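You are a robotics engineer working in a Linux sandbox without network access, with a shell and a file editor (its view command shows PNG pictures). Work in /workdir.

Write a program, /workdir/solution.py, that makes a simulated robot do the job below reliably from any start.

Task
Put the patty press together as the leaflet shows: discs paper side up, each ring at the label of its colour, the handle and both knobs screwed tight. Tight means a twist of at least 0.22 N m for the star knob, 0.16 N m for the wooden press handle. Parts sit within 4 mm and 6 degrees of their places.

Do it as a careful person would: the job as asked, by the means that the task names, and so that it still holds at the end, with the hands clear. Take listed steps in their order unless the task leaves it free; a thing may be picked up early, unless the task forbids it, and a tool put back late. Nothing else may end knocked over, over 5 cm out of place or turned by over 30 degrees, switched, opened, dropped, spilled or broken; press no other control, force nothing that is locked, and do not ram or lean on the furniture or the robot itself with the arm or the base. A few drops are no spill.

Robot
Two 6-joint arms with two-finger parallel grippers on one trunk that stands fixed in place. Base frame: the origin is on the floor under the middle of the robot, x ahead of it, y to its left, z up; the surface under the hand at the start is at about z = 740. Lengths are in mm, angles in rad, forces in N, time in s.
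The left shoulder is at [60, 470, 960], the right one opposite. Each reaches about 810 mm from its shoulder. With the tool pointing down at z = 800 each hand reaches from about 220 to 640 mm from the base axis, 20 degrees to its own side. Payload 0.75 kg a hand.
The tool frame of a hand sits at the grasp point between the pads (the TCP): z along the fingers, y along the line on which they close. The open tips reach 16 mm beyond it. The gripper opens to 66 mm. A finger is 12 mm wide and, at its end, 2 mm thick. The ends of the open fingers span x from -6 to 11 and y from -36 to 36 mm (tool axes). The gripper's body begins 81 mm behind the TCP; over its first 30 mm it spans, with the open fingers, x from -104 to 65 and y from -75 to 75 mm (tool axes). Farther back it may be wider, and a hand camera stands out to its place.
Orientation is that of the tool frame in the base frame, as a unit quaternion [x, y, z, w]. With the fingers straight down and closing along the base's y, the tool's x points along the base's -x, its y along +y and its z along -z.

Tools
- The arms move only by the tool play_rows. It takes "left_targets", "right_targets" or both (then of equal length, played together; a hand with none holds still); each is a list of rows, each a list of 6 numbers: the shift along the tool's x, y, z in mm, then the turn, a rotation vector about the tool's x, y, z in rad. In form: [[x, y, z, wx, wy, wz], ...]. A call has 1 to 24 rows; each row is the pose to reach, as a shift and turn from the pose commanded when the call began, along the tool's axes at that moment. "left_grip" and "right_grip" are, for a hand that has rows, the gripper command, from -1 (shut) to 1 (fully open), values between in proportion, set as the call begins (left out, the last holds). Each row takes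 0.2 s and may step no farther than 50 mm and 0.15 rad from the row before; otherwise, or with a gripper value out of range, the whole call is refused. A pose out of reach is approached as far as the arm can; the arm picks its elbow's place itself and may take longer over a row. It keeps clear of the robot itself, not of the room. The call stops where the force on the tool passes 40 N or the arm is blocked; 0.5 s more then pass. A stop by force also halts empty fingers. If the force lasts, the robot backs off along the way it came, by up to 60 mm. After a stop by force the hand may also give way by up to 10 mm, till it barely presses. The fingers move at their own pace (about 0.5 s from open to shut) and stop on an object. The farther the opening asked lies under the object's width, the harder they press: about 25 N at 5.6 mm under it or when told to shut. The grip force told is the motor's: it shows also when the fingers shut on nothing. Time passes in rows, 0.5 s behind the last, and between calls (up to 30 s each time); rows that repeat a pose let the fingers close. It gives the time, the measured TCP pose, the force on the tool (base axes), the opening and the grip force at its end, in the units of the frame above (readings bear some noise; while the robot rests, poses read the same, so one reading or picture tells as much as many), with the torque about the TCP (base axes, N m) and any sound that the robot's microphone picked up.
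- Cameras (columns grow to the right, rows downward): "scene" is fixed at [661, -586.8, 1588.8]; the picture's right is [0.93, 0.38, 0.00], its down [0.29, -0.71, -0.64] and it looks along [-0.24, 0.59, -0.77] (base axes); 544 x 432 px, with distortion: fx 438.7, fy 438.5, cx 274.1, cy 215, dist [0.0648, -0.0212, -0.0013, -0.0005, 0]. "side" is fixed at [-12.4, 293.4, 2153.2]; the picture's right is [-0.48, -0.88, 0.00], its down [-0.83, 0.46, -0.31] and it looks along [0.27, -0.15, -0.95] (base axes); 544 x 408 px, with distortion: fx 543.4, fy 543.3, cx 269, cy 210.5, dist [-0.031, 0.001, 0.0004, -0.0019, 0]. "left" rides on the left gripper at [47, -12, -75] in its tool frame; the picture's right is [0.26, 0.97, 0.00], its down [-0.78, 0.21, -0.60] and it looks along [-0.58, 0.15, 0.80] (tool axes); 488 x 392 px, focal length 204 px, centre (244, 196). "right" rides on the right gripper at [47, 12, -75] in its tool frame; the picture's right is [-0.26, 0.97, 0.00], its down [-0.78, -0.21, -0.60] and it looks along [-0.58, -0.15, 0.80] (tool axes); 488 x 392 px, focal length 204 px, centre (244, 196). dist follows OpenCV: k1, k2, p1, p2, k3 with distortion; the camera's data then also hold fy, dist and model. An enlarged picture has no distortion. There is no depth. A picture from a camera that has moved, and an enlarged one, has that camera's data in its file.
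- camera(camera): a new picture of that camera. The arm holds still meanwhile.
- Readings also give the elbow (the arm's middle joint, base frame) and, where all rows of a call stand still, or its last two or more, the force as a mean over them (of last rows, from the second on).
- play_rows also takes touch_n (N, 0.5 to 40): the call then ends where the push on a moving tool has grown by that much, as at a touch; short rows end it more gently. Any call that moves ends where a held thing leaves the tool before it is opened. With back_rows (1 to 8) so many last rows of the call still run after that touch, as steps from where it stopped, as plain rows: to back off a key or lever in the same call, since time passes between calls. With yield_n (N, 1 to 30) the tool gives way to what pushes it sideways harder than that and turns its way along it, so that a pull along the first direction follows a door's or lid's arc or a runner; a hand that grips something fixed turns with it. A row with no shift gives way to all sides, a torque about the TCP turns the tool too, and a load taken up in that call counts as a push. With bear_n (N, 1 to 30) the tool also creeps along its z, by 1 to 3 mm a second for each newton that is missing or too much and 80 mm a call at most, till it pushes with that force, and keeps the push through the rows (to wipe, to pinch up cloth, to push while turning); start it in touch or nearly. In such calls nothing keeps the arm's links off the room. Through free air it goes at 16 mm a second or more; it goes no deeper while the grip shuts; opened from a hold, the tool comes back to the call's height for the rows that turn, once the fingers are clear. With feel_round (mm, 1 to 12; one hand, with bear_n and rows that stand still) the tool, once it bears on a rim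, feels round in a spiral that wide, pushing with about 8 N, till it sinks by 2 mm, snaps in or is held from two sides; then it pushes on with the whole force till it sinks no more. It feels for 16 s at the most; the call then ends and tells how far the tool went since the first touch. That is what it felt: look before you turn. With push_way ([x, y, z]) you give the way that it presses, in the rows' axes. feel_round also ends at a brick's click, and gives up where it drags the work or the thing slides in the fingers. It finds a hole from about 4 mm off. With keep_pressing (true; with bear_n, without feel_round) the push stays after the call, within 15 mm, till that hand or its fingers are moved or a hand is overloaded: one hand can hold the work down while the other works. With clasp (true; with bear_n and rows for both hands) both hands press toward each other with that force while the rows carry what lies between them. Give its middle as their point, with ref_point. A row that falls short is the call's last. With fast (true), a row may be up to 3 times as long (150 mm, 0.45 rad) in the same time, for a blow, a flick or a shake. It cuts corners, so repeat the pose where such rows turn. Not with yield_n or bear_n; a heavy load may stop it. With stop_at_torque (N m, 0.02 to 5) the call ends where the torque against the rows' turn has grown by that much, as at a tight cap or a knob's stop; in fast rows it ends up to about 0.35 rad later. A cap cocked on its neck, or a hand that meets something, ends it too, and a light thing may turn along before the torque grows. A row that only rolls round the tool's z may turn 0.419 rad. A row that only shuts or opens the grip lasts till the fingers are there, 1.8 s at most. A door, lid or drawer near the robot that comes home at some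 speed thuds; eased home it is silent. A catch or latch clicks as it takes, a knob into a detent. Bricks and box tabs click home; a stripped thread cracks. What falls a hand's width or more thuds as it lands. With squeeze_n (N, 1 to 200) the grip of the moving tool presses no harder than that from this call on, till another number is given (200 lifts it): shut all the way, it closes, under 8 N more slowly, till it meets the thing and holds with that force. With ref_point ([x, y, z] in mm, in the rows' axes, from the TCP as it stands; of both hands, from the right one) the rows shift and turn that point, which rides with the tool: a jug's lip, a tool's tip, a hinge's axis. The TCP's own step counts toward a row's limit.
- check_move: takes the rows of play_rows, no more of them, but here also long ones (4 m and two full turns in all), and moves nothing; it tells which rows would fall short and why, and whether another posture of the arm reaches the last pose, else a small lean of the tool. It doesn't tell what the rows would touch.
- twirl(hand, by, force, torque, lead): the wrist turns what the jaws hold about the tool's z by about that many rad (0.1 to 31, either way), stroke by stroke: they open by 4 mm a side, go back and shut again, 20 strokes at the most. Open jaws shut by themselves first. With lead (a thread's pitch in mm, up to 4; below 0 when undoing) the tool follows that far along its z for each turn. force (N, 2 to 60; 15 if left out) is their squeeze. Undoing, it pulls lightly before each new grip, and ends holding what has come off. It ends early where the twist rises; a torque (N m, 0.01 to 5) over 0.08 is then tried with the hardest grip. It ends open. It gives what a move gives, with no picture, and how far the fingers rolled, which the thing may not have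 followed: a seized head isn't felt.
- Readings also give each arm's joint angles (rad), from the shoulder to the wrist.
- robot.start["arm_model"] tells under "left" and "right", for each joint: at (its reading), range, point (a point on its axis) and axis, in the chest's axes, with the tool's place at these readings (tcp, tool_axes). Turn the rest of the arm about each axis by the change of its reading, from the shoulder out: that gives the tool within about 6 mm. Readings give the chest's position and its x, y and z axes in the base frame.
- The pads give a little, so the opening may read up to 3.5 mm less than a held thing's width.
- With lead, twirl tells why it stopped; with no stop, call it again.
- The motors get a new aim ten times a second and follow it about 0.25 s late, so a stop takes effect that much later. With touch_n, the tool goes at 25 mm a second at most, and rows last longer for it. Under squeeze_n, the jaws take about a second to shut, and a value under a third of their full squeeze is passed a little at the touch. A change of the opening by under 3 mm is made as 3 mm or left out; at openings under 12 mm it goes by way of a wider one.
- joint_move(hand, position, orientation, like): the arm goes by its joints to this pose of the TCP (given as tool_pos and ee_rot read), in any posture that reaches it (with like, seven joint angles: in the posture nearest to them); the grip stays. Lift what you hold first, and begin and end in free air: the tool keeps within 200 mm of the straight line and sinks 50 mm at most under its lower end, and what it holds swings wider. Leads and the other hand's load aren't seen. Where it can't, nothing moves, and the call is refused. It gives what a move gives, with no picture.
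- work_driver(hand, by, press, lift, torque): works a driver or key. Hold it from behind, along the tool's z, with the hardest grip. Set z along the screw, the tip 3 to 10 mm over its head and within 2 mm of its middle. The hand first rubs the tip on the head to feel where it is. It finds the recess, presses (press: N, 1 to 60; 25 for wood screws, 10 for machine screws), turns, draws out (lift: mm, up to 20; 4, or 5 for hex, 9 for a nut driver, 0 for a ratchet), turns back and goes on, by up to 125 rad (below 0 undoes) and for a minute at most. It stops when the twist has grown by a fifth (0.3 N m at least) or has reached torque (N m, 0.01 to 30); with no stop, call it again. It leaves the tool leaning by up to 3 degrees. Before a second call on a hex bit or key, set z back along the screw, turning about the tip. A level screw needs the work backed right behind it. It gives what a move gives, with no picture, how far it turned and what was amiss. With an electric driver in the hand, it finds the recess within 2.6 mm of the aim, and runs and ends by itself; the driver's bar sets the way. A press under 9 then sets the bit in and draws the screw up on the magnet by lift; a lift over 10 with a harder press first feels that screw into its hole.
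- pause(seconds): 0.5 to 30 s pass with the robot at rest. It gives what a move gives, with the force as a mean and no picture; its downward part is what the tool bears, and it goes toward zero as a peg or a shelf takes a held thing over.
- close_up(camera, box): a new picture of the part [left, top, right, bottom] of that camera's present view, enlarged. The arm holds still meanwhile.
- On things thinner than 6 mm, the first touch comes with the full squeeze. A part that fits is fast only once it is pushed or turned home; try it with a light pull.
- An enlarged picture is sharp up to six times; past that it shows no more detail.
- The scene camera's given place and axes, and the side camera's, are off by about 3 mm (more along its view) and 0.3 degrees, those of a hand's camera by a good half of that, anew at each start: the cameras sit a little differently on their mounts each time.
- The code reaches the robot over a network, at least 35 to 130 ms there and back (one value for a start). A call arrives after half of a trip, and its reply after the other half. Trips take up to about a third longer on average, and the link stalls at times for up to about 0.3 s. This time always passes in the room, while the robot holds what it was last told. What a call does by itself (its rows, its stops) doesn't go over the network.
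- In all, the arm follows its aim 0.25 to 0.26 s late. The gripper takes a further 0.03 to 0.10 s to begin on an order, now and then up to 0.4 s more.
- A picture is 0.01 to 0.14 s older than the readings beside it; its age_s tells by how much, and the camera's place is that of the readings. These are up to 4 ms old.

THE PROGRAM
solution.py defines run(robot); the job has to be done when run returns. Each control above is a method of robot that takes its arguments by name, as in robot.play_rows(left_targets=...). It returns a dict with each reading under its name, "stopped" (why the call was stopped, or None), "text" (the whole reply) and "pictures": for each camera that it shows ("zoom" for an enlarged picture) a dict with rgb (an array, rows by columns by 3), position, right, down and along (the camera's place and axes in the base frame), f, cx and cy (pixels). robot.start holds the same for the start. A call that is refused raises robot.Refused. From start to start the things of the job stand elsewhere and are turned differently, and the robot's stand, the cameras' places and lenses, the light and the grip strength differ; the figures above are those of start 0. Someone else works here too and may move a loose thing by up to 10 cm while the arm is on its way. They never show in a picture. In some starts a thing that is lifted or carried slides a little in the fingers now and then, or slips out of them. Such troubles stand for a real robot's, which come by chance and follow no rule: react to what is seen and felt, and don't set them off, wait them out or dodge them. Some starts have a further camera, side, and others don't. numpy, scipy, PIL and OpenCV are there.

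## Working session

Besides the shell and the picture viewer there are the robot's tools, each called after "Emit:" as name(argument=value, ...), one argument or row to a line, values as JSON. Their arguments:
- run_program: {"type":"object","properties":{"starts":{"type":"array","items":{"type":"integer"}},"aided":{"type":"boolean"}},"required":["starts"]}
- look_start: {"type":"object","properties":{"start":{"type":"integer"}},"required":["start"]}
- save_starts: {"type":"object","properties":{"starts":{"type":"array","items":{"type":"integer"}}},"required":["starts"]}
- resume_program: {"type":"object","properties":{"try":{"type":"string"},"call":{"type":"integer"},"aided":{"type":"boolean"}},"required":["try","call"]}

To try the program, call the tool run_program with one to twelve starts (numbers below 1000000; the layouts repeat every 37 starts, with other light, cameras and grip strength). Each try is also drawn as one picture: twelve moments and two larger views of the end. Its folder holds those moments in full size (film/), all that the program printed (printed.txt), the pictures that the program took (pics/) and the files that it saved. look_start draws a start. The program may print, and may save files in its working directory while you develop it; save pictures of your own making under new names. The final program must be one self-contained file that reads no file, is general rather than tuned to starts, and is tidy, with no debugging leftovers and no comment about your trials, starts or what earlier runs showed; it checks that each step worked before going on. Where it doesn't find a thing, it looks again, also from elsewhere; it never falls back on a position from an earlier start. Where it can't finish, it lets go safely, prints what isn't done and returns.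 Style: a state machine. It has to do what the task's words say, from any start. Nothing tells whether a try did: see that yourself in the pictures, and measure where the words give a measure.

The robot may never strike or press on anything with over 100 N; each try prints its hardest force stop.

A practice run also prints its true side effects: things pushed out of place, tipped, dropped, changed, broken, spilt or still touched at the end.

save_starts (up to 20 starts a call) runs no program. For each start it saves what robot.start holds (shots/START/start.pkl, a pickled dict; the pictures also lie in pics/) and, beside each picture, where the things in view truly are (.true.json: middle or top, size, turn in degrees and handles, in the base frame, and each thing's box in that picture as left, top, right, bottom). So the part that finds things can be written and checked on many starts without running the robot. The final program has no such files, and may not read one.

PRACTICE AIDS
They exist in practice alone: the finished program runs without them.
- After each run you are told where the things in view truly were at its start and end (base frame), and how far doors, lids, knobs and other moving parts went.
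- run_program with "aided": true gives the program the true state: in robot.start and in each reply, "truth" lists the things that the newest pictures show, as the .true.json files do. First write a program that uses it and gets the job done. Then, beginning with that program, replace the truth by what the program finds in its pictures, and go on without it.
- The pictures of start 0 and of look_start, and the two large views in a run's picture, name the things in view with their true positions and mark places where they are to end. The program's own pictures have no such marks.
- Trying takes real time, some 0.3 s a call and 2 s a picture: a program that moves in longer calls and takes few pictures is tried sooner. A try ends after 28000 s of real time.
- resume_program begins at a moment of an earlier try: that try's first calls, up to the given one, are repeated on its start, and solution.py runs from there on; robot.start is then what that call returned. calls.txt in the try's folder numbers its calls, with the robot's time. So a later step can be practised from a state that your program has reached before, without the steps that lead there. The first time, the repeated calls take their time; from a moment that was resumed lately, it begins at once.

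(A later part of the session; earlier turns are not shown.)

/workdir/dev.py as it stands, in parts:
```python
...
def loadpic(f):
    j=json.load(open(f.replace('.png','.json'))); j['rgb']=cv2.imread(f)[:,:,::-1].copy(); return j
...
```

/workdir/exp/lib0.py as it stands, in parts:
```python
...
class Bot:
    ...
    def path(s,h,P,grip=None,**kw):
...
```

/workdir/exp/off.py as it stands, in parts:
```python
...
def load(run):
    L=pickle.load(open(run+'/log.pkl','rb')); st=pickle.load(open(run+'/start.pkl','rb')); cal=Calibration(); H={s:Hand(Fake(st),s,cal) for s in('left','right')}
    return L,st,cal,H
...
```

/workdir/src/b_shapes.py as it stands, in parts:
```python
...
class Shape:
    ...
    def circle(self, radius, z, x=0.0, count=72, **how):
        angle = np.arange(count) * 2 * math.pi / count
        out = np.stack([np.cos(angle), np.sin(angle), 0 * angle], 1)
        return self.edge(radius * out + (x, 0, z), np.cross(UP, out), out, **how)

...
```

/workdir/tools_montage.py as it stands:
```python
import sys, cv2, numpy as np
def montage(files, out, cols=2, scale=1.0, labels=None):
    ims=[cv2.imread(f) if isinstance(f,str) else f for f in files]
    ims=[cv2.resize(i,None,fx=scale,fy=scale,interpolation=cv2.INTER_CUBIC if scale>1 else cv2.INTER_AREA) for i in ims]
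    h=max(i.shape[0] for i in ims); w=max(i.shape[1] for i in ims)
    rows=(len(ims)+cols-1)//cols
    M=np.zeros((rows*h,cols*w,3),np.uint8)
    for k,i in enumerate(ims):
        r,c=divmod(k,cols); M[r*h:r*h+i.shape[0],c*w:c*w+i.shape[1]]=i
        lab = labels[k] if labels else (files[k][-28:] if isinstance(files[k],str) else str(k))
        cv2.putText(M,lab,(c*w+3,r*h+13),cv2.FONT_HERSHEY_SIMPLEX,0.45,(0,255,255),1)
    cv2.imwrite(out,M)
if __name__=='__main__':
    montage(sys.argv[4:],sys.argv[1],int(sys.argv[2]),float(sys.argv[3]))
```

View /workdir/tmp/m.png

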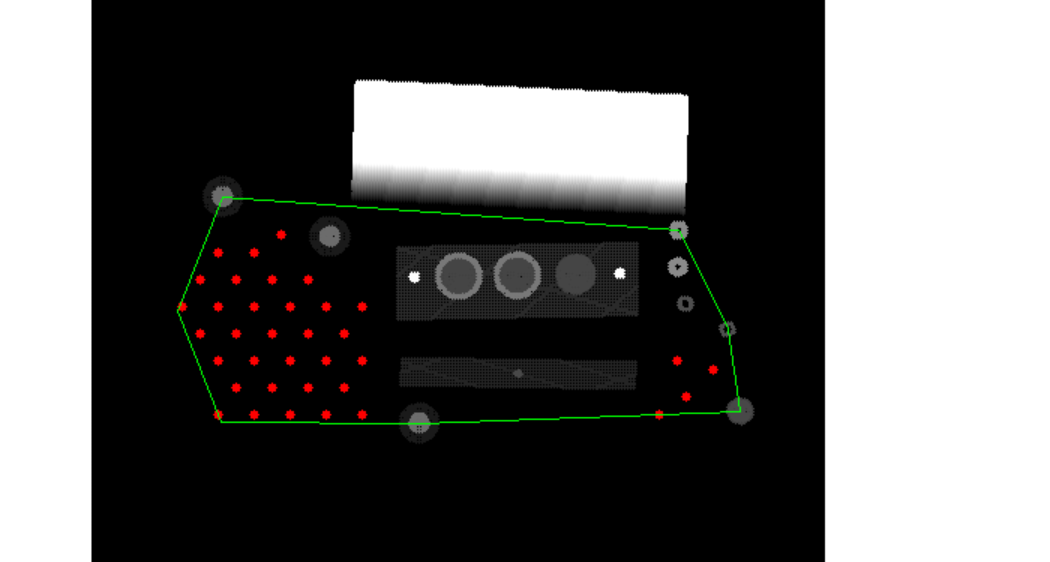

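```bash
cd /workdir; ./py -c "
from dev import *
ims=[]
for n,cam in ((0,'scene'),(0,'side'),(6,'scene')):
    d=loadpic(f'shots/{n}/pics/000_{cam}.png') if os.path.exists(f'shots/{n}/pics/000_{cam}.png') else None
    if n==6 or cam=='scene': d=pickle.load(open(f'runs/014_start{n}/log.pkl','rb'))[0]['data']
    R=np.stack([d['right'],d['down'],d['along']]); im=cv2.resize((255*(d['rgb']/255.)**.6).astype(np.uint8)[:,:,::-1],None,fx=1.5,fy=1.5)
    for x,z,c in ((150,833,(0,0,255)),(150,740,(0,255,0)),(100,833,(255,0,0))):
        P=np.array([(x,y,z) for y in range(-560,561,20)],float)
        K=np.array([[d['f'],0,d['cx']],[0,d['fy'],d['cy']],[0,0,1.]]); u=cv2.projectPoints((P-d['position'])@R.T,np.zeros(3),np.zeros(3),K,np.array(d['dist']))[0][:,0]
        for p in u: cv2.circle(im,tuple((p*1.5).astype(int).tolist()),1,c,-1)
    ims.append(im[:600])
montage(ims,'tmp/m.png',3,.65)
"
```

```text
(no output)
```

View /workdir/tmp/m.png

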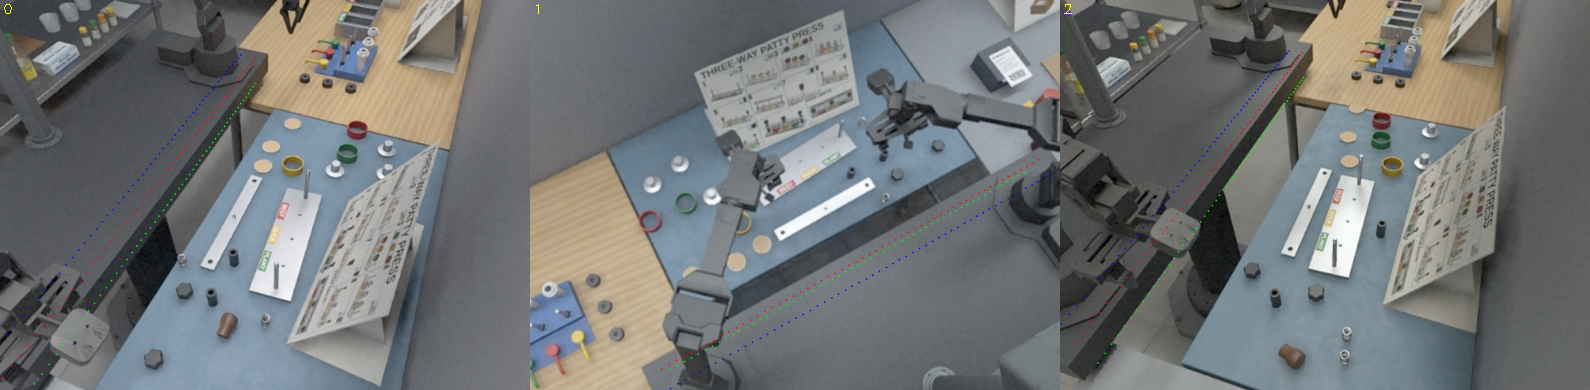

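```bash
cd /workdir && ls -la . src exp && wc -l src/*.py && cat mkexp py dev.py
```

```text
.:
total 92
drwxr-xr-x  9 agent agent  4096 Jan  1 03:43 .
drwxr-xr-x 22 root  root   4096 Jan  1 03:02 ..
-rw-r--r--  1 agent agent  1453 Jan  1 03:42 dev.py
drwxr-xr-x  2 agent agent  4096 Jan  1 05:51 exp
-rwxr-xr-x  1 agent agent    75 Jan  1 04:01 mkexp
drwxr-xr-x  2 agent agent  4096 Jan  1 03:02 pics
-rwxr-xr-x  1 agent agent    75 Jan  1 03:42 py
drwxr-xr-x 28 agent agent  4096 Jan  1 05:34 runs
drwxr-xr-x 22 agent agent  4096 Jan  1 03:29 shots
-rw-r--r--  1 agent agent 39997 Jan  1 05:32 solution.py
drwxr-xr-x  2 agent agent  4096 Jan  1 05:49 src
drwxr-xr-x  3 agent agent  4096 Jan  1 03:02 start0
drwxr-xr-x  2 agent agent  4096 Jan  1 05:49 tmp
-rw-r--r--  1 agent agent   823 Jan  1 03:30 tools_montage.py

exp:
total 184
drwxr-xr-x 2 agent agent 4096 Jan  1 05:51 .
drwxr-xr-x 9 agent agent 4096 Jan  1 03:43 ..
-rw-r--r-- 1 agent agent 2269 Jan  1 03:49 calib.py
-rw-r--r-- 1 agent agent  689 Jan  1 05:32 e10.py
-rw-r--r-- 1 agent agent 1414 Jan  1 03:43 e3.py
-rw-r--r-- 1 agent agent 1158 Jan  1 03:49 e4.py
-rw-r--r-- 1 agent agent 3068 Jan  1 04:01 e5.py
-rw-r--r-- 1 agent agent  586 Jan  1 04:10 e6.py
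-rw-r--r-- 1 agent agent 1310 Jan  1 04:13 e7.py
-rw-r--r-- 1 agent agent  999 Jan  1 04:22 e8.py
-rw-r--r-- 1 agent agent  801 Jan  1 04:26 e9.py
-rw-r--r-- 1 agent agent 2396 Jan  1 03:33 lib0.py
-rw-r--r-- 1 agent agent 3605 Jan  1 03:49 lib1.py
-rw-r--r-- 1 agent agent 3885 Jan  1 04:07 lib2.py
-rw-r--r-- 1 agent agent 2376 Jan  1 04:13 lib3.py
-rw-r--r-- 1 agent agent  637 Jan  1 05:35 off.py
-rw-r--r-- 1 agent agent  430 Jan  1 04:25 show.py
-rw-r--r-- 1 agent agent 1707 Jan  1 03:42 t1.py
-rw-r--r-- 1 agent agent  795 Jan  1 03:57 t10.py
-rw-r--r-- 1 agent agent 3323 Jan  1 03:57 t11.py
-rw-r--r-- 1 agent agent 1853 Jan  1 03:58 t12.py
-rw-r--r-- 1 agent agent  284 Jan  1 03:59 t13.py
-rw-r--r-- 1 agent agent  343 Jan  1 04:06 t14.py
-rw-r--r-- 1 agent agent  852 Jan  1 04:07 t15.py
-rw-r--r-- 1 agent agent  533 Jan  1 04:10 t16.py
-rw-r--r-- 1 agent agent  923 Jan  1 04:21 t17.py
-rw-r--r-- 1 agent agent  534 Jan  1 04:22 t18.py
-rw-r--r-- 1 agent agent 3928 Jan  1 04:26 t19.py
-rw-r--r-- 1 agent agent  672 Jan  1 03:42 t2.py
-rw-r--r-- 1 agent agent 2396 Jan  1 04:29 t20.py
-rw-r--r-- 1 agent agent 1131 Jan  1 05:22 t21.py
-rw-r--r-- 1 agent agent 1510 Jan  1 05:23 t22.py
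-rw-r--r-- 1 agent agent  749 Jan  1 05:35 t23.py
-rw-r--r-- 1 agent agent 1193 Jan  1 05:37 t24.py
-rw-r--r-- 1 agent agent 1088 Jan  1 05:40 t25.py
-rw-r--r-- 1 agent agent  517 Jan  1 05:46 t26.py
-rw-r--r-- 1 agent agent 1659 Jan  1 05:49 t27.py
-rw-r--r-- 1 agent agent 1965 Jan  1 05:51 t28.py
-rw-r--r-- 1 agent agent  848 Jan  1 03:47 t3.py
-rw-r--r-- 1 agent agent  561 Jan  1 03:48 t4.py
-rw-r--r-- 1 agent agent 3241 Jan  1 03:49 t5.py
-rw-r--r-- 1 agent agent 1274 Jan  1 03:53 t6.py
-rw-r--r-- 1 agent agent 2787 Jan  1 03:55 t7.py
-rw-r--r-- 1 agent agent  430 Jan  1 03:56 t8.py
-rw-r--r-- 1 agent agent 1026 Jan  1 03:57 t9.py
-rw-r--r-- 1 agent agent 1297 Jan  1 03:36 v0.py

src:
total 92
drwxr-xr-x 2 agent agent  4096 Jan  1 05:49 .
drwxr-xr-x 9 agent agent  4096 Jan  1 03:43 ..
-rw-r--r-- 1 agent agent  2595 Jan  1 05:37 a_geom.py
-rw-r--r-- 1 agent agent  5334 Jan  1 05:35 b_shapes.py
-rw-r--r-- 1 agent agent  9296 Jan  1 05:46 c_fit.py
-rw-r--r-- 1 agent agent  8807 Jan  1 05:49 d_parts.py
-rw-r--r-- 1 agent agent  2792 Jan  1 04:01 e_kin.py
-rw-r--r-- 1 agent agent 10795 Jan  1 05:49 f_hand.py
-rw-r--r-- 1 agent agent  5238 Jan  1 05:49 g_find.py
-rw-r--r-- 1 agent agent 10404 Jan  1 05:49 h_world.py
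-rw-r--r-- 1 agent agent  8300 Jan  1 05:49 i_plan.py
  111 src/a_geom.py
  100 src/b_shapes.py
  172 src/c_fit.py
  173 src/d_parts.py
   56 src/e_kin.py
  228 src/f_hand.py
   97 src/g_find.py
  214 src/h_world.py
  190 src/i_plan.py
 1341 total
#!/bin/bash
cd /workdir; cat src/[a-f]_*.py exp/lib2.py "$@" > solution.py
#!/bin/bash
PYTHONPATH=/workdir:/workdir/exp:$PYTHONPATH exec python3 "$@"
"""development helpers: loads the sources into one namespace"""
import glob, json, pickle, sys, os
for _f in sorted(glob.glob('/workdir/src/[a-y]_*.py')): exec(compile(open(_f).read(),_f,'exec'))
from tools_montage import montage
np.set_printoptions(precision=2, suppress=True, linewidth=200)
def loadpic(f):
    j=json.load(open(f.replace('.png','.json'))); j['rgb']=cv2.imread(f)[:,:,::-1].copy(); return j
def draw(p,items,scale=2,gamma=0.8,crop=None):
    im=(255*(p.rgb/255.)**gamma).astype(np.uint8)[:,:,::-1].copy()
    im=cv2.resize(im,None,fx=scale,fy=scale,interpolation=cv2.INTER_CUBIC)
    cs,_=cv2.findContours(p.covered,cv2.RETR_LIST,cv2.CHAIN_APPROX_SIMPLE)
    cv2.polylines(im,[((c+.5)*scale).astype(np.int32) for c in cs],True,(255,0,255),1)
    allp=[]
    for it in items:
        o=Outline(p,it[0],it[1],it[2] if len(it)>2 else ())
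        if not len(o.local): continue
        off,w=o.candidates(2.0); ok=(w*np.exp(-.5*(off/.6)**2)).max(1)>0.08
        for u,g in zip(o.pixels,ok): cv2.circle(im,tuple(((u+.5)*scale*16-8).astype(int)),14,(0,255,0) if g else (0,0,255),-1,cv2.LINE_AA,4)
        allp.append(o.pixels)
    if crop and allp:
        c=(np.vstack(allp).mean(0)*scale).astype(int); c=np.clip(c,crop//2,np.array(im.shape[1::-1])-crop//2)
        im=im[c[1]-crop//2:c[1]+crop//2,c[0]-crop//2:c[0]+crop//2].copy()
    return im
def tool_of(r,h): return pose(r[h+'_tool_pos'],Rotation.from_quat(r[h+'_ee_rot']).as_matrix())
```

```bash
cd /workdir && cat src/a_geom.py src/b_shapes.py src/c_fit.py
```

```text
import functools
import math
from dataclasses import dataclass, field
from enum import Enum, auto

import cv2
import numpy as np
from scipy.spatial.transform import Rotation

# ---------------------------------------------------------------------------
# Poses: 4 x 4 matrices, in mm
# ---------------------------------------------------------------------------

EX, EY, UP = np.eye(3)
DEG = math.pi / 180
norm = np.linalg.norm


def unit(v):
    return v / np.maximum(norm(v, axis=-1, keepdims=True), 1e-12)


def rot(vector):
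    return cv2.Rodrigues(np.asarray(vector, float))[0]


def rotvec(R):
    return Rotation.from_matrix(R).as_rotvec()


def pose(position=(0, 0, 0), R=None):
    T = np.eye(4)
    T[:3, 3] = position
    if R is not None:
        T[:3, :3] = R
    return T


def inv(T):
    return pose(-T[:3, :3].T @ T[:3, 3], T[:3, :3].T)


def apply(T, points):
    return np.asarray(points, float) @ T[:3, :3].T + T[:3, 3]


def shifted(T, shift):
    return pose(T[:3, 3] + shift, T[:3, :3])


def turned(T, vector, pivot):
    R = rot(vector)
    return pose(pivot + R @ (T[:3, 3] - pivot), R @ T[:3, :3])


def change(A, B):
    """The shift and the turn, as six numbers, that take pose A to pose B."""
    return np.r_[B[:3, 3] - A[:3, 3], rotvec(B[:3, :3] @ A[:3, :3].T)]


def changed(T, step):
    return pose(T[:3, 3] + step[:3], rot(step[3:]) @ T[:3, :3])


def between(A, B, share):
    return changed(A, share * change(A, B))


def apart(A, B):
    """Distance and angle between two poses."""
    return norm(change(A, B).reshape(2, 3), axis=1)


def lever(arm):
    """Maps a small shift and turn of a body at one point to those at a point that lies at arm from it."""
    M = np.eye(6)
    M[:3, 3:] = np.cross(arm, np.eye(3))
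    return M


def scatter(side, height, tilt, yaw):
    """A covariance of shift and turn from its standard deviations."""
    return np.diag(np.square([side, side, height, tilt, tilt, yaw]))


def swing(a, b):
    """The smallest turn that takes direction a to direction b."""
    axis = np.cross(a, b)
    return unit(axis) * math.atan2(norm(axis), a @ b)


def wrap(angle):
    return (angle + math.pi) % (2 * math.pi) - math.pi


def heading(v):
    return math.atan2(v[1], v[0])


def level(angle):
    return np.array([math.cos(angle), math.sin(angle), 0.0])


def upright(position, yaw=0.0):
    return pose(position, rot(yaw * UP))


def pointing(yaw, lean=0.0):
    """Tool axes with the camera looking toward yaw and the fingers leaning out that way."""
    return rot(yaw * UP) @ rot(-lean * EY) @ np.diag([-1.0, 1.0, -1.0])


# ---------------------------------------------------------------------------
# Shapes: solids that hide things, and edges that pictures show
# ---------------------------------------------------------------------------

class Shape:
    def __init__(self):
        self.tubes, self.boxes, self.flanks, self.rows = [], [], [], []

    def edge(self, points, tangents, across, tint=None, weight=1.0):
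        """Edge points; tint is the change of colour that is expected along `across`."""
        points = np.asarray(points, float)
        parts = [points, tangents, across, (0, 0, 0) if tint is None else tint]
        self.rows.append(np.hstack([np.broadcast_to(p, points.shape) for p in parts]
                                   + [np.full((len(points), 1), weight)]))
        return self

    def line(self, a, b, across, spacing=3.0, **how):
        a, b = np.array(a, float), np.array(b, float)
        count = max(2, int(norm(b - a) / spacing))
        share = (np.arange(count)[:, None] + 1) / (count + 1)
        return self.edge(a + share * (b - a), unit(b - a), across, **how)

    def rectangle(self, x0, x1, y0, y1, z, **how):
        self.line((x0, y0, z), (x1, y0, z), -EY, **how).line((x0, y1, z), (x1, y1, z), EY, **how)
        return self.line((x0, y0, z), (x0, y1, z), -EX, **how).line((x1, y0, z), (x1, y1, z), EX, **how)

    def circle(self, radius, z, x=0.0, count=72, **how):
        angle = np.arange(count) * 2 * math.pi / count
        out = np.stack([np.cos(angle), np.sin(angle), 0 * angle], 1)
        return self.edge(radius * out + (x, 0, z), np.cross(UP, out), out, **how)

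    def flank(self, r0, z0, r1, z1, x=0.0, spacing=2.0, tint=(0, 0, 0), weight=1.0):
        """The outline of a cone or cylinder, which depends on where it is seen from."""
        count = max(1, int(math.hypot(z1 - z0, r1 - r0) / spacing))
        for share in (np.arange(count) + 0.5) / count:
            self.flanks.append((x, r0 + share * (r1 - r0), z0 + share * (z1 - z0),
                                (r1 - r0) / (z1 - z0), *tint, weight))
        return self

    def tube(self, inner, outer, z0, z1, x=0.0):
        self.tubes.append((x, inner, outer, z0, z1))
        return self

    def box(self, low, high):
        self.boxes.append((np.array(low, float), np.array(high, float)))
        return self

    def edges(self, eye):
        """Rows of point, tangent, across, tint and weight, as seen from eye."""
        rows = list(self.rows)
        if self.flanks:
            flanks = np.array(self.flanks)
            x, radius, z, slope = flanks.T[:4]
            middle = np.stack([x, 0 * x, z], 1)
            sight = eye - middle
            cosine = (radius + slope * sight[:, 2]) / np.maximum(norm(sight[:, :2], axis=1), 1e-6)
            for sign in (1, -1):
                angle = np.arctan2(sight[:, 1], sight[:, 0]) + sign * np.arccos(np.clip(cosine, -1, 1))
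                out = np.stack([np.cos(angle), np.sin(angle), 0 * angle], 1)
                rows.append(np.hstack([middle + radius[:, None] * out, unit(slope[:, None] * out + UP),
                                       out, flanks[:, 4:]])[np.abs(cosine) < 0.95])
        return np.vstack(rows)

    def hides(self, points, eye, margin=-0.3):
        """Which points lie behind the shape, grown by margin (all in its own frame)."""
        ray = eye - points
        ray = np.where(np.abs(ray) < 1e-9, 1e-9, ray)
        hidden = np.zeros(len(points), bool)
        for low, high in self.boxes:
            a, b = (low - margin - points) / ray, (high + margin - points) / ray
            hidden |= np.minimum(np.maximum(a, b).min(1), 1) > np.maximum(np.minimum(a, b).max(1), 0)
        square = (ray[:, :2] ** 2).sum(1)
        for x, inner, outer, z0, z1 in self.tubes:
            off = points[:, :2] - (x, 0)
            nearest = -(off * ray[:, :2]).sum(1) / square
            miss = (off ** 2).sum(1) - nearest ** 2 * square
            half = np.sqrt(np.maximum((outer + margin) ** 2 - miss, 0) / square)
            bore = np.sqrt(np.maximum(max(inner - margin, 0) ** 2 * (inner > 0) - miss, 0) / square)
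            a, b = (z0 - margin - points[:, 2]) / ray[:, 2], (z1 + margin - points[:, 2]) / ray[:, 2]
            enter = np.maximum(np.maximum(np.minimum(a, b), nearest - half), 0)
            leave = np.minimum(np.minimum(np.maximum(a, b), nearest + half), 1)
            hidden |= (leave > enter) & ((enter < nearest - bore) | (leave > nearest + bore))
        return hidden

    def skin(self, spacing):
        """Points all over the surface."""
        def steps(low, high):
            return np.linspace(low, high, max(2, math.ceil((high - low) / spacing) + 1))

        points = []
        for low, high in self.boxes:
            grid = np.stack(np.meshgrid(*map(steps, low, high)), -1).reshape(-1, 3)
            points.append(grid[((grid == low) | (grid == high)).any(1)])
        for x, inner, outer, z0, z1 in self.tubes:
            ends = [(radius, z) for radius in steps(inner, outer)[:-1] for z in (z0, z1)]
            for radius, z in ends + [(outer, z) for z in steps(z0, z1)]:
                angle = steps(0, 2 * math.pi * radius)[1:] / max(radius, 1e-6)
                points.append(np.stack([x + radius * np.cos(angle), radius * np.sin(angle), z + 0 * angle], 1))
        return np.vstack(points)

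# ---------------------------------------------------------------------------
# Fitting a shape to pictures
# ---------------------------------------------------------------------------

class Picture:
    """A picture of a hand's camera; `place` is the camera's pose in the frame that fits are made in."""

    def __init__(self, data, place):
        self.f, self.middle = float(data["f"]), np.array([data["cx"], data["cy"]], float) - 0.5
        self.rgb, self.place = np.ascontiguousarray(data["rgb"]), place
        self.size = np.array(self.rgb.shape[1::-1])
        self.smooth = cv2.GaussianBlur(self.rgb.astype(np.float32), (0, 0), 0.7)
        self.covered = np.zeros(self.rgb.shape[:2], np.uint8)

    def table(self):
        """The colour of the blue table top in this picture's light."""
        colours = self.smooth[::4, ::4].reshape(-1, 3) + 4
        blue = (colours[:, 2] > 1.2 * colours[:, 0]) & (colours[:, 1] > 1.1 * colours[:, 0])
        return np.median(colours[blue], axis=0) if blue.sum() > 50 else np.array([85.0, 108.0, 125.0])

    def project(self, points):
        local = apply(inv(self.place), points)
        return self.middle + self.f * local[..., :2] / np.maximum(local[..., 2:], 1e-3)

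    def rays(self, pixels):
        flat = (np.asarray(pixels, float) - self.middle) / self.f
        return np.concatenate([flat, np.ones_like(flat[..., :1])], -1) @ self.place[:3, :3].T

    def shows(self, pixels, border=3):
        inside = ((pixels >= border) & (pixels <= self.size - 1 - border)).all(-1)
        spot = np.clip(np.round(pixels), 0, self.size - 1).astype(int)
        return inside & (self.covered[spot[..., 1], spot[..., 0]] == 0)

    def sample(self, pixels, image=None):
        pixels = np.clip(pixels, -1e4, 1e4).astype(np.float32)
        return cv2.remap(self.smooth if image is None else image, pixels[..., 0], pixels[..., 1],
                         cv2.INTER_LINEAR, borderMode=cv2.BORDER_REPLICATE)

    def cover(self, points):
        """Masks what lies behind the convex hull of points."""
        points = points[(points - self.place[:3, 3]) @ self.place[:3, 2] > 2]
        if len(points):
            corners = np.clip(self.project(points), -8000, 8000).astype(np.int32)
            cv2.fillConvexPoly(self.covered, cv2.convexHull(corners), 1)


class Outline:
    """The edge points of a shape that one picture can show, with their directions in the picture."""

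    def __init__(self, picture, shape, T, others=()):
        eye = picture.place[:3, 3]
        own_eye = apply(inv(T), eye)
        rows = shape.edges(own_eye)
        points = apply(T, rows[:, :3])
        keep = ~shape.hides(rows[:, :3], own_eye)
        self.whole = rows[keep, 12].sum()
        keep &= picture.shows(picture.project(points)) & ((points - eye) @ picture.place[:3, 2] > 15)
        for other, place, margin in others:
            back = inv(place)
            keep &= ~other.hides(apply(back, points), apply(back, eye), margin)
        rows, points = rows[keep], points[keep]
        self.picture, self.local, self.tint, self.weight = picture, rows[:, :3], rows[:, 9:12], rows[:, 12]
        self.pixels = picture.project(points)
        self.along = unit(picture.project(points + 0.1 * rows[:, 3:6] @ T[:3, :3].T) - self.pixels)
        normal = self.along[:, ::-1] * (1, -1)
        outward = picture.project(points + 0.1 * rows[:, 6:9] @ T[:3, :3].T) - self.pixels
        self.normal = normal * np.where((normal * outward).sum(1) < 0, -1, 1)[:, None]

    def contrast(self, rise):
        """How well changes of colour per pixel, a row for each point, suit its edge."""
        size = norm(rise, axis=-1)
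        tinted = np.abs(self.tint).sum(1) > 0
        wanted = np.einsum("nsc,nc->ns", rise, self.tint)
        return size, np.where(tinted[:, None], np.clip(3 * wanted, 0, size), size)

    def candidates(self, reach, most=4):
        """Offsets along the normals at which the picture has edges, and the edges' worth."""
        steps = np.arange(-reach - 1.5, reach + 1.6, 0.5)
        spots = self.pixels[:, None] + steps[:, None] * self.normal[:, None]
        profile = sum(self.picture.sample(spots + k * self.along[:, None]) for k in (-1.5, -0.5, 0.5, 1.5)) / 4
        size, suits = self.contrast(profile[:, 2:] - profile[:, :-2])
        before, here, after = size[:, :-2], size[:, 1:-1], size[:, 2:]
        peak = (here >= before) & (here > after) & self.picture.shows(spots[:, 2:-2], 1)
        worth = np.where(peak, np.maximum(suits[:, 1:-1] - 1.5, 0), 0)
        worth = worth / (worth + 6) * (0.25 + 0.75 * here / np.maximum(here, cv2.dilate(here, np.ones((1, 13))) + 1e-6))
        offset = steps[2:-2] + 0.25 * (before - after) / np.minimum(before - 2 * here + after, -1e-6)
        best = np.argsort(-worth * np.exp(-(steps[2:-2] / (1.5 * reach)) ** 2), axis=1)[:, :most]
        return np.take_along_axis(offset, best, 1), np.take_along_axis(worth, best, 1)

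    def slopes(self, T):
        """Change of each point's offset per shift and turn of the shape."""
        points = apply(T, self.local)
        axes = self.picture.place[:3, :3]
        local = (points - self.picture.place[:3, 3]) @ axes
        depth = local[:, 2:]
        grad = np.hstack([self.normal, -(self.normal * local[:, :2]).sum(1, keepdims=True) / depth])
        grad = (self.picture.f * grad / depth) @ axes.T
        return np.hstack([grad, np.cross(points - T[:3, 3], grad)])


@dataclass
class Fit:
    """A pose with the covariance of its shift and turn."""
    T: np.ndarray
    spread: np.ndarray
    support: float = 0.0    # share of the edge points in view that lie on an edge of the picture
    count: float = 0.0      # number of those
    shown: float = 0.0      # share of the edge points that are in view


DAMPING = np.diag([0, 0, 0, 1500, 1500, 1500])


def refine(pictures, shape, prior, start=None, others=(), reach=6.0):
    """Moves the shape from start (else from the prior fit) till its edges lie on the pictures' edges."""
    stiffness = np.linalg.inv(prior.spread)
    T = prior.T if start is None else start
    widest = min(p.f for p in pictures)
    for wide in [w for w in (reach, reach / 2, reach / 4) if w > 2.5] + [2.5, 2.0]:
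        outlines = [o for o in (Outline(p, shape, T, others) for p in pictures) if len(o.local)]
        if sum(len(o.local) for o in outlines) < 8:
            return Fit(prior.T, prior.spread)
        scales = [(o.picture.f / widest if wide > 2.5 else 1.0) for o in outlines]
        found = [o.candidates(round(2 * wide * s) / 2) for o, s in zip(outlines, scales)]
        for blur in (0.6, 0.45, 0.35, 0.3):
            normal, pull = stiffness.copy(), -stiffness @ change(prior.T, T)
            support = total = 0.0
            for outline, scale, (offset, worth) in zip(outlines, scales, found):
                moved = ((outline.picture.project(apply(T, outline.local)) - outline.pixels) * outline.normal).sum(1)
                miss = offset - moved[:, None]
                width = blur * wide * scale
                belief = worth * np.exp(-0.5 * (miss / width) ** 2)
                share = belief / (belief.sum(1, keepdims=True) + 0.15) * outline.weight[:, None]
                slopes = outline.slopes(T)
                noise = 4 * width ** 2
                normal += (slopes * share.sum(1)[:, None]).T @ slopes / noise
                pull += slopes.T @ (share * miss).sum(1) / noise
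                support += ((belief.max(1) > 0.08) * outline.weight).sum()
                total += outline.weight.sum()
            T = changed(T, np.linalg.solve(normal + DAMPING, pull))
    return Fit(T, np.linalg.inv(normal), support / total, support, total / sum(o.whole for o in outlines))


def sweep(picture, shape, starts, reach, others=(), most=3):
    """Slides each start's outline over the picture and returns the best placed poses."""
    rises = [cv2.Sobel(picture.smooth, cv2.CV_32F, *d, scale=0.125) for d in ((1, 0), (0, 1))]
    stride = max(1.5, reach / 14)
    rises = [cv2.GaussianBlur(r, (0, 0), stride / 2) * (0.5 + stride / 2) for r in rises]
    steps = np.arange(-reach, reach + 0.1, stride)
    shifts = np.stack(np.meshgrid(steps, steps), -1).reshape(-1, 2)
    found = []
    for T in starts:
        outline = Outline(picture, shape, T, others)
        if len(outline.local) < 8:
            continue
        every = slice(None, None, len(outline.local) // 160 + 1)
        outline.tint, weight, normal = outline.tint[every], outline.weight[every], outline.normal[every]
        spots = outline.pixels[every, None] + shifts
        across = sum(picture.sample(spots, r) * normal[:, None, k, None] for k, r in enumerate(rises))
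        suits = outline.contrast(across)[1]
        worth = np.where(picture.shows(spots, 1), suits / (suits + 8), 0.15)
        score = (weight @ worth / weight.sum()).reshape(len(steps), -1)
        score = (score * (score >= cv2.dilate(score, np.ones((5, 5))))).ravel()
        middle = outline.pixels.mean(0)
        for k in np.argsort(-score)[:most]:
            turn = swing(*unit(picture.rays([middle, middle + shifts[k]])))
            found.append((score[k], turned(T, turn, picture.place[:3, 3])))
    found.sort(key=lambda f: -f[0])
    return [T for _, T in found[:most]]
```

```bash
cd /workdir && cat src/d_parts.py src/e_kin.py
```

```text
# ---------------------------------------------------------------------------
# The parts, the leaflet and the gripper
# ---------------------------------------------------------------------------

TABLE = 740.0
REGION = np.array([(150, -700), (900, 700)])
PLATE, PIN_X, PIN_TOP, POST_X, POST_TOP = 14.0, 78.0, 4.6, 137.0, 100.0
TINTS = {"red": unit(np.array([2.0, -1, -1])), "yellow": unit(np.array([1.0, 0.4, -1.4])),
         "green": unit(np.array([-1.0, 1.4, -0.4]))}
LIGHTER = unit(np.ones(3))
LABEL_X, LABEL_Y = dict(zip(TINTS, (-PIN_X, 0.0, PIN_X))), -44.0


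def base_shape():
    """Its origin is on the plate at the middle pin; x runs from the red label to the green one."""
    shape = Shape().box((-159.2, -55, -PLATE), (159.2, 39, 0)).rectangle(-159.2, 159.2, -55, 39, 0, spacing=4)
    for colour, x in LABEL_X.items():
        shape.rectangle(x - 28, x + 28, LABEL_Y - 9.2, LABEL_Y + 9.2, 0, tint=-TINTS[colour], spacing=2.5)
        shape.tube(0, 3.6, 0, PIN_TOP, x).circle(2.6, PIN_TOP, x, 12, weight=0.4).circle(3.6, 0, x, 16, weight=0.4)
    for x in (-POST_X, POST_X):
        shape.tube(0, 4.9, 0, POST_TOP, x).flank(4.9, 3, 4.9, POST_TOP - 12, x, spacing=3)
        shape.circle(4.9, 0, x, 16, weight=0.5).circle(3.9, POST_TOP, x, 16, weight=0.5)
    return shape


def disc_shape():
    return (Shape().tube(0, 25, 0, 7.7).tube(0, 23.7, 0, 9).flank(25, 0, 25, 7.7)
            .circle(23.25, 9).circle(25, 7.7).circle(25, 0))


def ring_shape():
    return (Shape().tube(26, 29.5, 1, 25).tube(27, 29.5, 0, 26).flank(29.5, 0, 29.5, 26)
            .circle(29.5, 26).circle(29.5, 0).circle(27, 26).circle(26, 25).circle(26, 1))


def follower_shape():
    return (Shape().tube(0, 24.8, 0, 8.8).tube(0, 11.9, 0, 35).tube(0, 10.9, 0, 36)
            .flank(25, 1.2, 25, 9).flank(11.9, 11, 11.9, 35).circle(25, 9).circle(25, 1.2)
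            .circle(11.9, 11, count=36).circle(11.9, 35, count=36).circle(10.9, 36, count=36))


def sleeve_shape():
    return (Shape().tube(5.65, 11, 0, 45.1).tube(6.65, 11, 0, 46).flank(11, 0, 11, 46).circle(11, 0, count=36)
            .circle(10.95, 46, count=36).circle(6.65, 46, count=36).circle(5.65, 45.1, count=36))


def spring_shape():
    """The wire ends on its x axis."""
    shape = Shape().tube(7.2, 8.9, 0, 26).flank(9.2, 1, 9.2, 26, weight=0.6).circle(9.2, 1.3, count=24, weight=0.6)
    angle = -(np.arange(36)[:, None] + 0.5) * 10 * DEG
    out = np.hstack([np.cos(angle), np.sin(angle), 0 * angle])
    for radius, z in ((6.1, 28.7), (6.85, 29.8), (8.35, 29.8), (9.1, 28.7)):
        shape.edge(radius * out + (z + 0.5 * angle) * UP, np.cross(UP, out), out)
    return shape


def knob_shape():
    """A lobe lies on its x axis."""
    shape = Shape().tube(0, 16.2, 9, 20.8).tube(0, 13.6, 9, 24).tube(0, 8, 0, 9)
    angle = np.arange(72)[:, None] * 5 * DEG
    out = np.hstack([np.cos(angle), np.sin(angle), 0 * angle])
    for mean, wave, z in ((14.8, 1.2, 24), (17.6, 1.4, 20.8), (17.6, 1.4, 9)):
        radius = mean + wave * np.cos(6 * angle)
        shape.edge(radius * out + z * UP, unit(radius * np.cross(UP, out) - 6 * wave * np.sin(6 * angle) * out), out)
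    return shape


def handle_shape():
    """Its origin is at the narrow end, where the thread is."""
    profile = [(13.12, 0), (13.15, 16.3), (17.17, 26.4), (18.2, 36.5), (16.2, 44.6), (9.0, 48.7)]
    shape = Shape().circle(5.2, 0, count=16).circle(*profile[0], count=36).circle(*profile[-1], count=24)
    shape.circle(*profile[-2], count=36, weight=0.4).circle(*profile[-3], count=36, weight=0.2)
    for low, high in zip(profile, profile[1:]):
        shape.flank(*low, *high, spacing=1.5)
        radii, heights = np.linspace(low, high, 4).T
        for k in range(3):
            shape.tube(0, radii[k:k + 2].min(), *heights[k:k + 2])
    return shape


def bar_shape(x=155.0, y=17.0, H=12.0, hx=POST_X, r=6.25, sr=4.0, sh=24.0):
    shape = Shape().box((-x, -y, 0), (x, y, H)).rectangle(-x, x, -y, y, H).rectangle(-x, x, -y, y, 0, weight=0.5)
    shape.circle(r, H, -hx, 36).circle(r, H, hx, 36)
    return shape.tube(0, sr, H, sh).flank(sr, H, sr, sh - 1).circle(sr - 0.5, sh, count=16).circle(sr, H, count=16)


def leaflet_shape():
    """The sheet; its origin is the middle of its lower edge, and x points through it to the back."""
    shape = Shape().box((0, -210, 0), (2, 210, 297))
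    for a, b, across in (((-210, 0), (210, 0), -UP), ((-210, 297), (210, 297), UP),
                         ((-210, 0), (-210, 297), -EY), ((210, 0), (210, 297), EY)):
        shape.line((0, *a), (0, *b), across, spacing=8, tint=-unit(np.array([2.0, 1, 0])))
    return shape


def fingertip_shape(width):
    """The edges by which the fingertips stand out in the hand's own camera."""
    shape = Shape()
    for sign in (1, -1):
        near, far, outer, far_root, near_root = (
            (x, sign * (width / 2 + y), z) for x, y, z in
            ((8.3, -0.07, 15.7), (-1.56, -0.07, 15.7), (8.3, 1.65, 15.7), (-11.9, 2.75, -14), (14.2, 14.8, -14)))
        shape.line(near, far, UP - sign * EY, 0.8, tint=LIGHTER).line(near, outer, UP, 0.6, tint=LIGHTER)
        shape.line(far, far_root, -EX - sign * EY, 1.5, tint=LIGHTER)
        shape.line(outer, near_root, EX + sign * EY, 1.5, tint=LIGHTER)
    return shape


def finger_hulls(width):
    """Corners of the convex pieces of both fingers, in tool axes."""
    blade = [(8.6, -0.3, 16), (8.6, 2, 16), (-1.9, -0.3, 16), (-1.9, 2, 16),
             (-25.5, 6.2, -55), (21, 6, -50), (21.5, 27, -45), (-21, 27, -45), (-25.5, 27, -55)]
    root = [(x, y, z) for y in (5, 27) for x, z in
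            ((20, -43), (26, -44), (30, -48), (31, -54), (26, -60), (26, -80), (-22, -80), (-22, -55))]
    return [(np.array(hull, float) + (0, width / 2, 0)) * (1, sign, 1) for hull in (blade, root) for sign in (1, -1)]


def finger_skin(width):
    """Points on the outer faces of the fingers, in tool axes."""
    z = np.r_[15.7:-30:-3.5, -34:-72:-7]
    marks = (-50, -14, 15.7)
    low, high, thick = (np.interp(z, marks, ends) for ends in ((-25, -11.9, -1.6), (28, 14.2, 8.3), (27, 14.8, 1.7)))
    return np.array([(x0 + a * (x1 - x0), sign * (width / 2 + b * y), depth)
                     for depth, x0, x1, y in zip(z, low, high, thick) for sign in (1, -1)
                     for a, b in ((0, 0.3), (0, 1), (0.25, 1), (0.5, 1), (0.75, 1), (1, 1), (1, 0.3))])


GRIPPER_BODY = (Shape().box((-30, -77, -100), (30, 77, -72)).box((30, -34, -100), (67, 34, -71))
                .box((-111, -30, -152), (-30, 30, -94)).box((-38, -36, -240), (38, 36, -100)).skin(10.0))
WIDE_F, WIDE_SIZE = 204.1, np.array([488, 392])


def camera_mount(side):
    sign = 1 if side == "left" else -1
    along = unit(np.array([-0.5763, 0.153 * sign, 0.8027]))
    right = unit(np.cross(along, UP) * np.sign(np.cross(along, UP)[1]))
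    return pose((47, -12 * sign, -75), np.stack([right, np.cross(along, right), along], 1))


@dataclass(eq=False)
class Kind:
    """A kind of part. Its origin is at its foot, and z is up when it stands as it does in the press."""
    name: str
    shape: Shape
    radius: float
    height: float
    rim: float              # height of the edges that stand out from above
    grip: float             # height at which the pads take it
    width: float            # across the jaws
    looks: tuple            # ranges of brightness, warmth and greenness against the table
    yaws: tuple = (0.0,)    # turns about z that look different
    sure: float = 0.62      # support from which a fit in an enlarged picture is believed

    def __post_init__(self):
        self.skin = self.shape.skin(4.0)


STEEL = ((-0.6, 1.5), (0.1, 0.52), (-0.12, 0.08))
DISC = Kind("disc", disc_shape(), 25, 9, 9, 5.5, 50, ((-0.1, 0.9), (0.45, 1.2), (-0.12, 0.12)))
RINGS = {colour: Kind(colour + " ring", ring_shape(), 29.5, 26, 26, 17, 59, looks) for colour, looks in (
    ("red", ((-1.4, 0.2), (0.45, 2.2), (-1.2, -0.2))),
    ("yellow", ((-1.1, 0.5), (0.6, 2.2), (0.03, 0.6))),
    ("green", ((-1.4, 0.2), (-0.3, 0.45), (0.14, 0.9))))}
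FOLLOWER = Kind("follower", follower_shape(), 25, 36, 9, 26, 24, STEEL)
SLEEVE = Kind("sleeve", sleeve_shape(), 11, 46, 46, 33, 22, ((-1.8, -0.2), (-0.2, 0.35), (-0.1, 0.1)))
BAR = Kind("bar", bar_shape(), 17, 24, 12, 6.5, 34, STEEL, tuple(np.arange(0, 180, 3) * DEG))
HANDLE = Kind("handle", handle_shape(), 18.2, 49, 37, 34, 36, ((-1.2, 0.3), (0.5, 1.5), (-0.25, 0.03)))
SPRING = Kind("spring", spring_shape(), 9.3, 30, 29, 18, 18.5, ((-0.9, 1.0), (0.03, 0.45), (-0.1, 0.08)),
              tuple(np.arange(0, 360, 90) * DEG), 0.55)
KNOB = Kind("knob", knob_shape(), 19, 24, 21, 16, 33, ((-1.4, 0.0), (0.0, 0.42), (-0.1, 0.08)),
            tuple(np.arange(0, 60, 12) * DEG), 0.55)
BASE = Kind("base", base_shape(), 0, POST_TOP, 0, 0, 0, STEEL, tuple(np.arange(0, 360, 4) * DEG))

# ---------------------------------------------------------------------------
# Arm kinematics
# ---------------------------------------------------------------------------

class Linkage:
    """A six-joint arm with a spherical wrist. Joint angles are those of a right arm."""

    def __init__(self, start, side):
        model = start["arm_model"][side]
        used = [0, 1, 3, 4, 5, 6]
        points = np.array(model["point"], float) + start["chest position"]
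        self.signs = np.array([-1, 1, 1, -1, 1, -1] if side == "left" else [1] * 6)
        self.limits = np.sort(np.array(model["range"])[used] * self.signs[:, None], axis=1)
        self.shoulder, upper = points[1], points[3] - points[1]
        self.upper, self.fore = norm(upper), norm(points[5] - points[3])
        self.hand = norm(np.array(model["tcp"]) + start["chest position"] - points[5])
        self.crook = math.atan2(norm(upper[:2]), upper[2]) - model["at"][1]
        self.used = used

    def angles(self, reading):
        return np.array(reading)[self.used] * self.signs

    def forward(self, q):
        waist = rot(q[0] * UP)
        elbow = self.shoulder + self.upper * waist @ rot((q[1] + self.crook) * EY) @ UP
        R = waist @ rot((q[1] + q[2]) * EY)
        wrist = elbow + self.fore * R[:, 2]
        R = R @ rot(q[3] * UP) @ rot(q[4] * EY) @ rot(q[5] * UP)
        return pose(wrist + self.hand * R[:, 2], R)

    def wrist(self, T):
        return T[:3, 3] - self.hand * T[:3, 2]

    def slopes(self, q):
        """Shift and turn of the tool per turn of each joint."""
        here = self.forward(q)
        return np.stack([change(here, self.forward(q + step)) for step in 1e-5 * np.eye(6)], 1) / 1e-5

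    def inverse(self, T):
        """Joint angles with the elbow up and the wrist bent down; out of reach, the arm is straight."""
        reach = self.wrist(T) - self.shoulder
        span = norm(reach)
        cosine = min(1.0, (span ** 2 - self.upper ** 2 - self.fore ** 2) / (2 * self.upper * self.fore))
        bend = math.acos(cosine)
        lift = (math.atan2(norm(reach[:2]), reach[2]) - self.crook
                - math.atan2(self.fore * math.sin(bend), self.upper + self.fore * cosine))
        waist, elbow = heading(reach), bend + self.crook
        W = (rot(waist * UP) @ rot((lift + elbow) * EY)).T @ T[:3, :3]
        return np.array([waist, lift, elbow, math.atan2(W[1, 2], W[0, 2]),
                         math.acos(np.clip(W[2, 2], -1, 1)), math.atan2(W[2, 1], -W[2, 0])])

    def slack(self, q):
        """How far (rad) a posture is from the joints' ends and from postures that are hard to steer."""
        return min((q - self.limits[:, 0]).min(), (self.limits[:, 1] - q).min(),
                   (q[2] - self.crook - 0.2) / 2, q[4] - 0.2, 1.9 - abs(q[3]))
```

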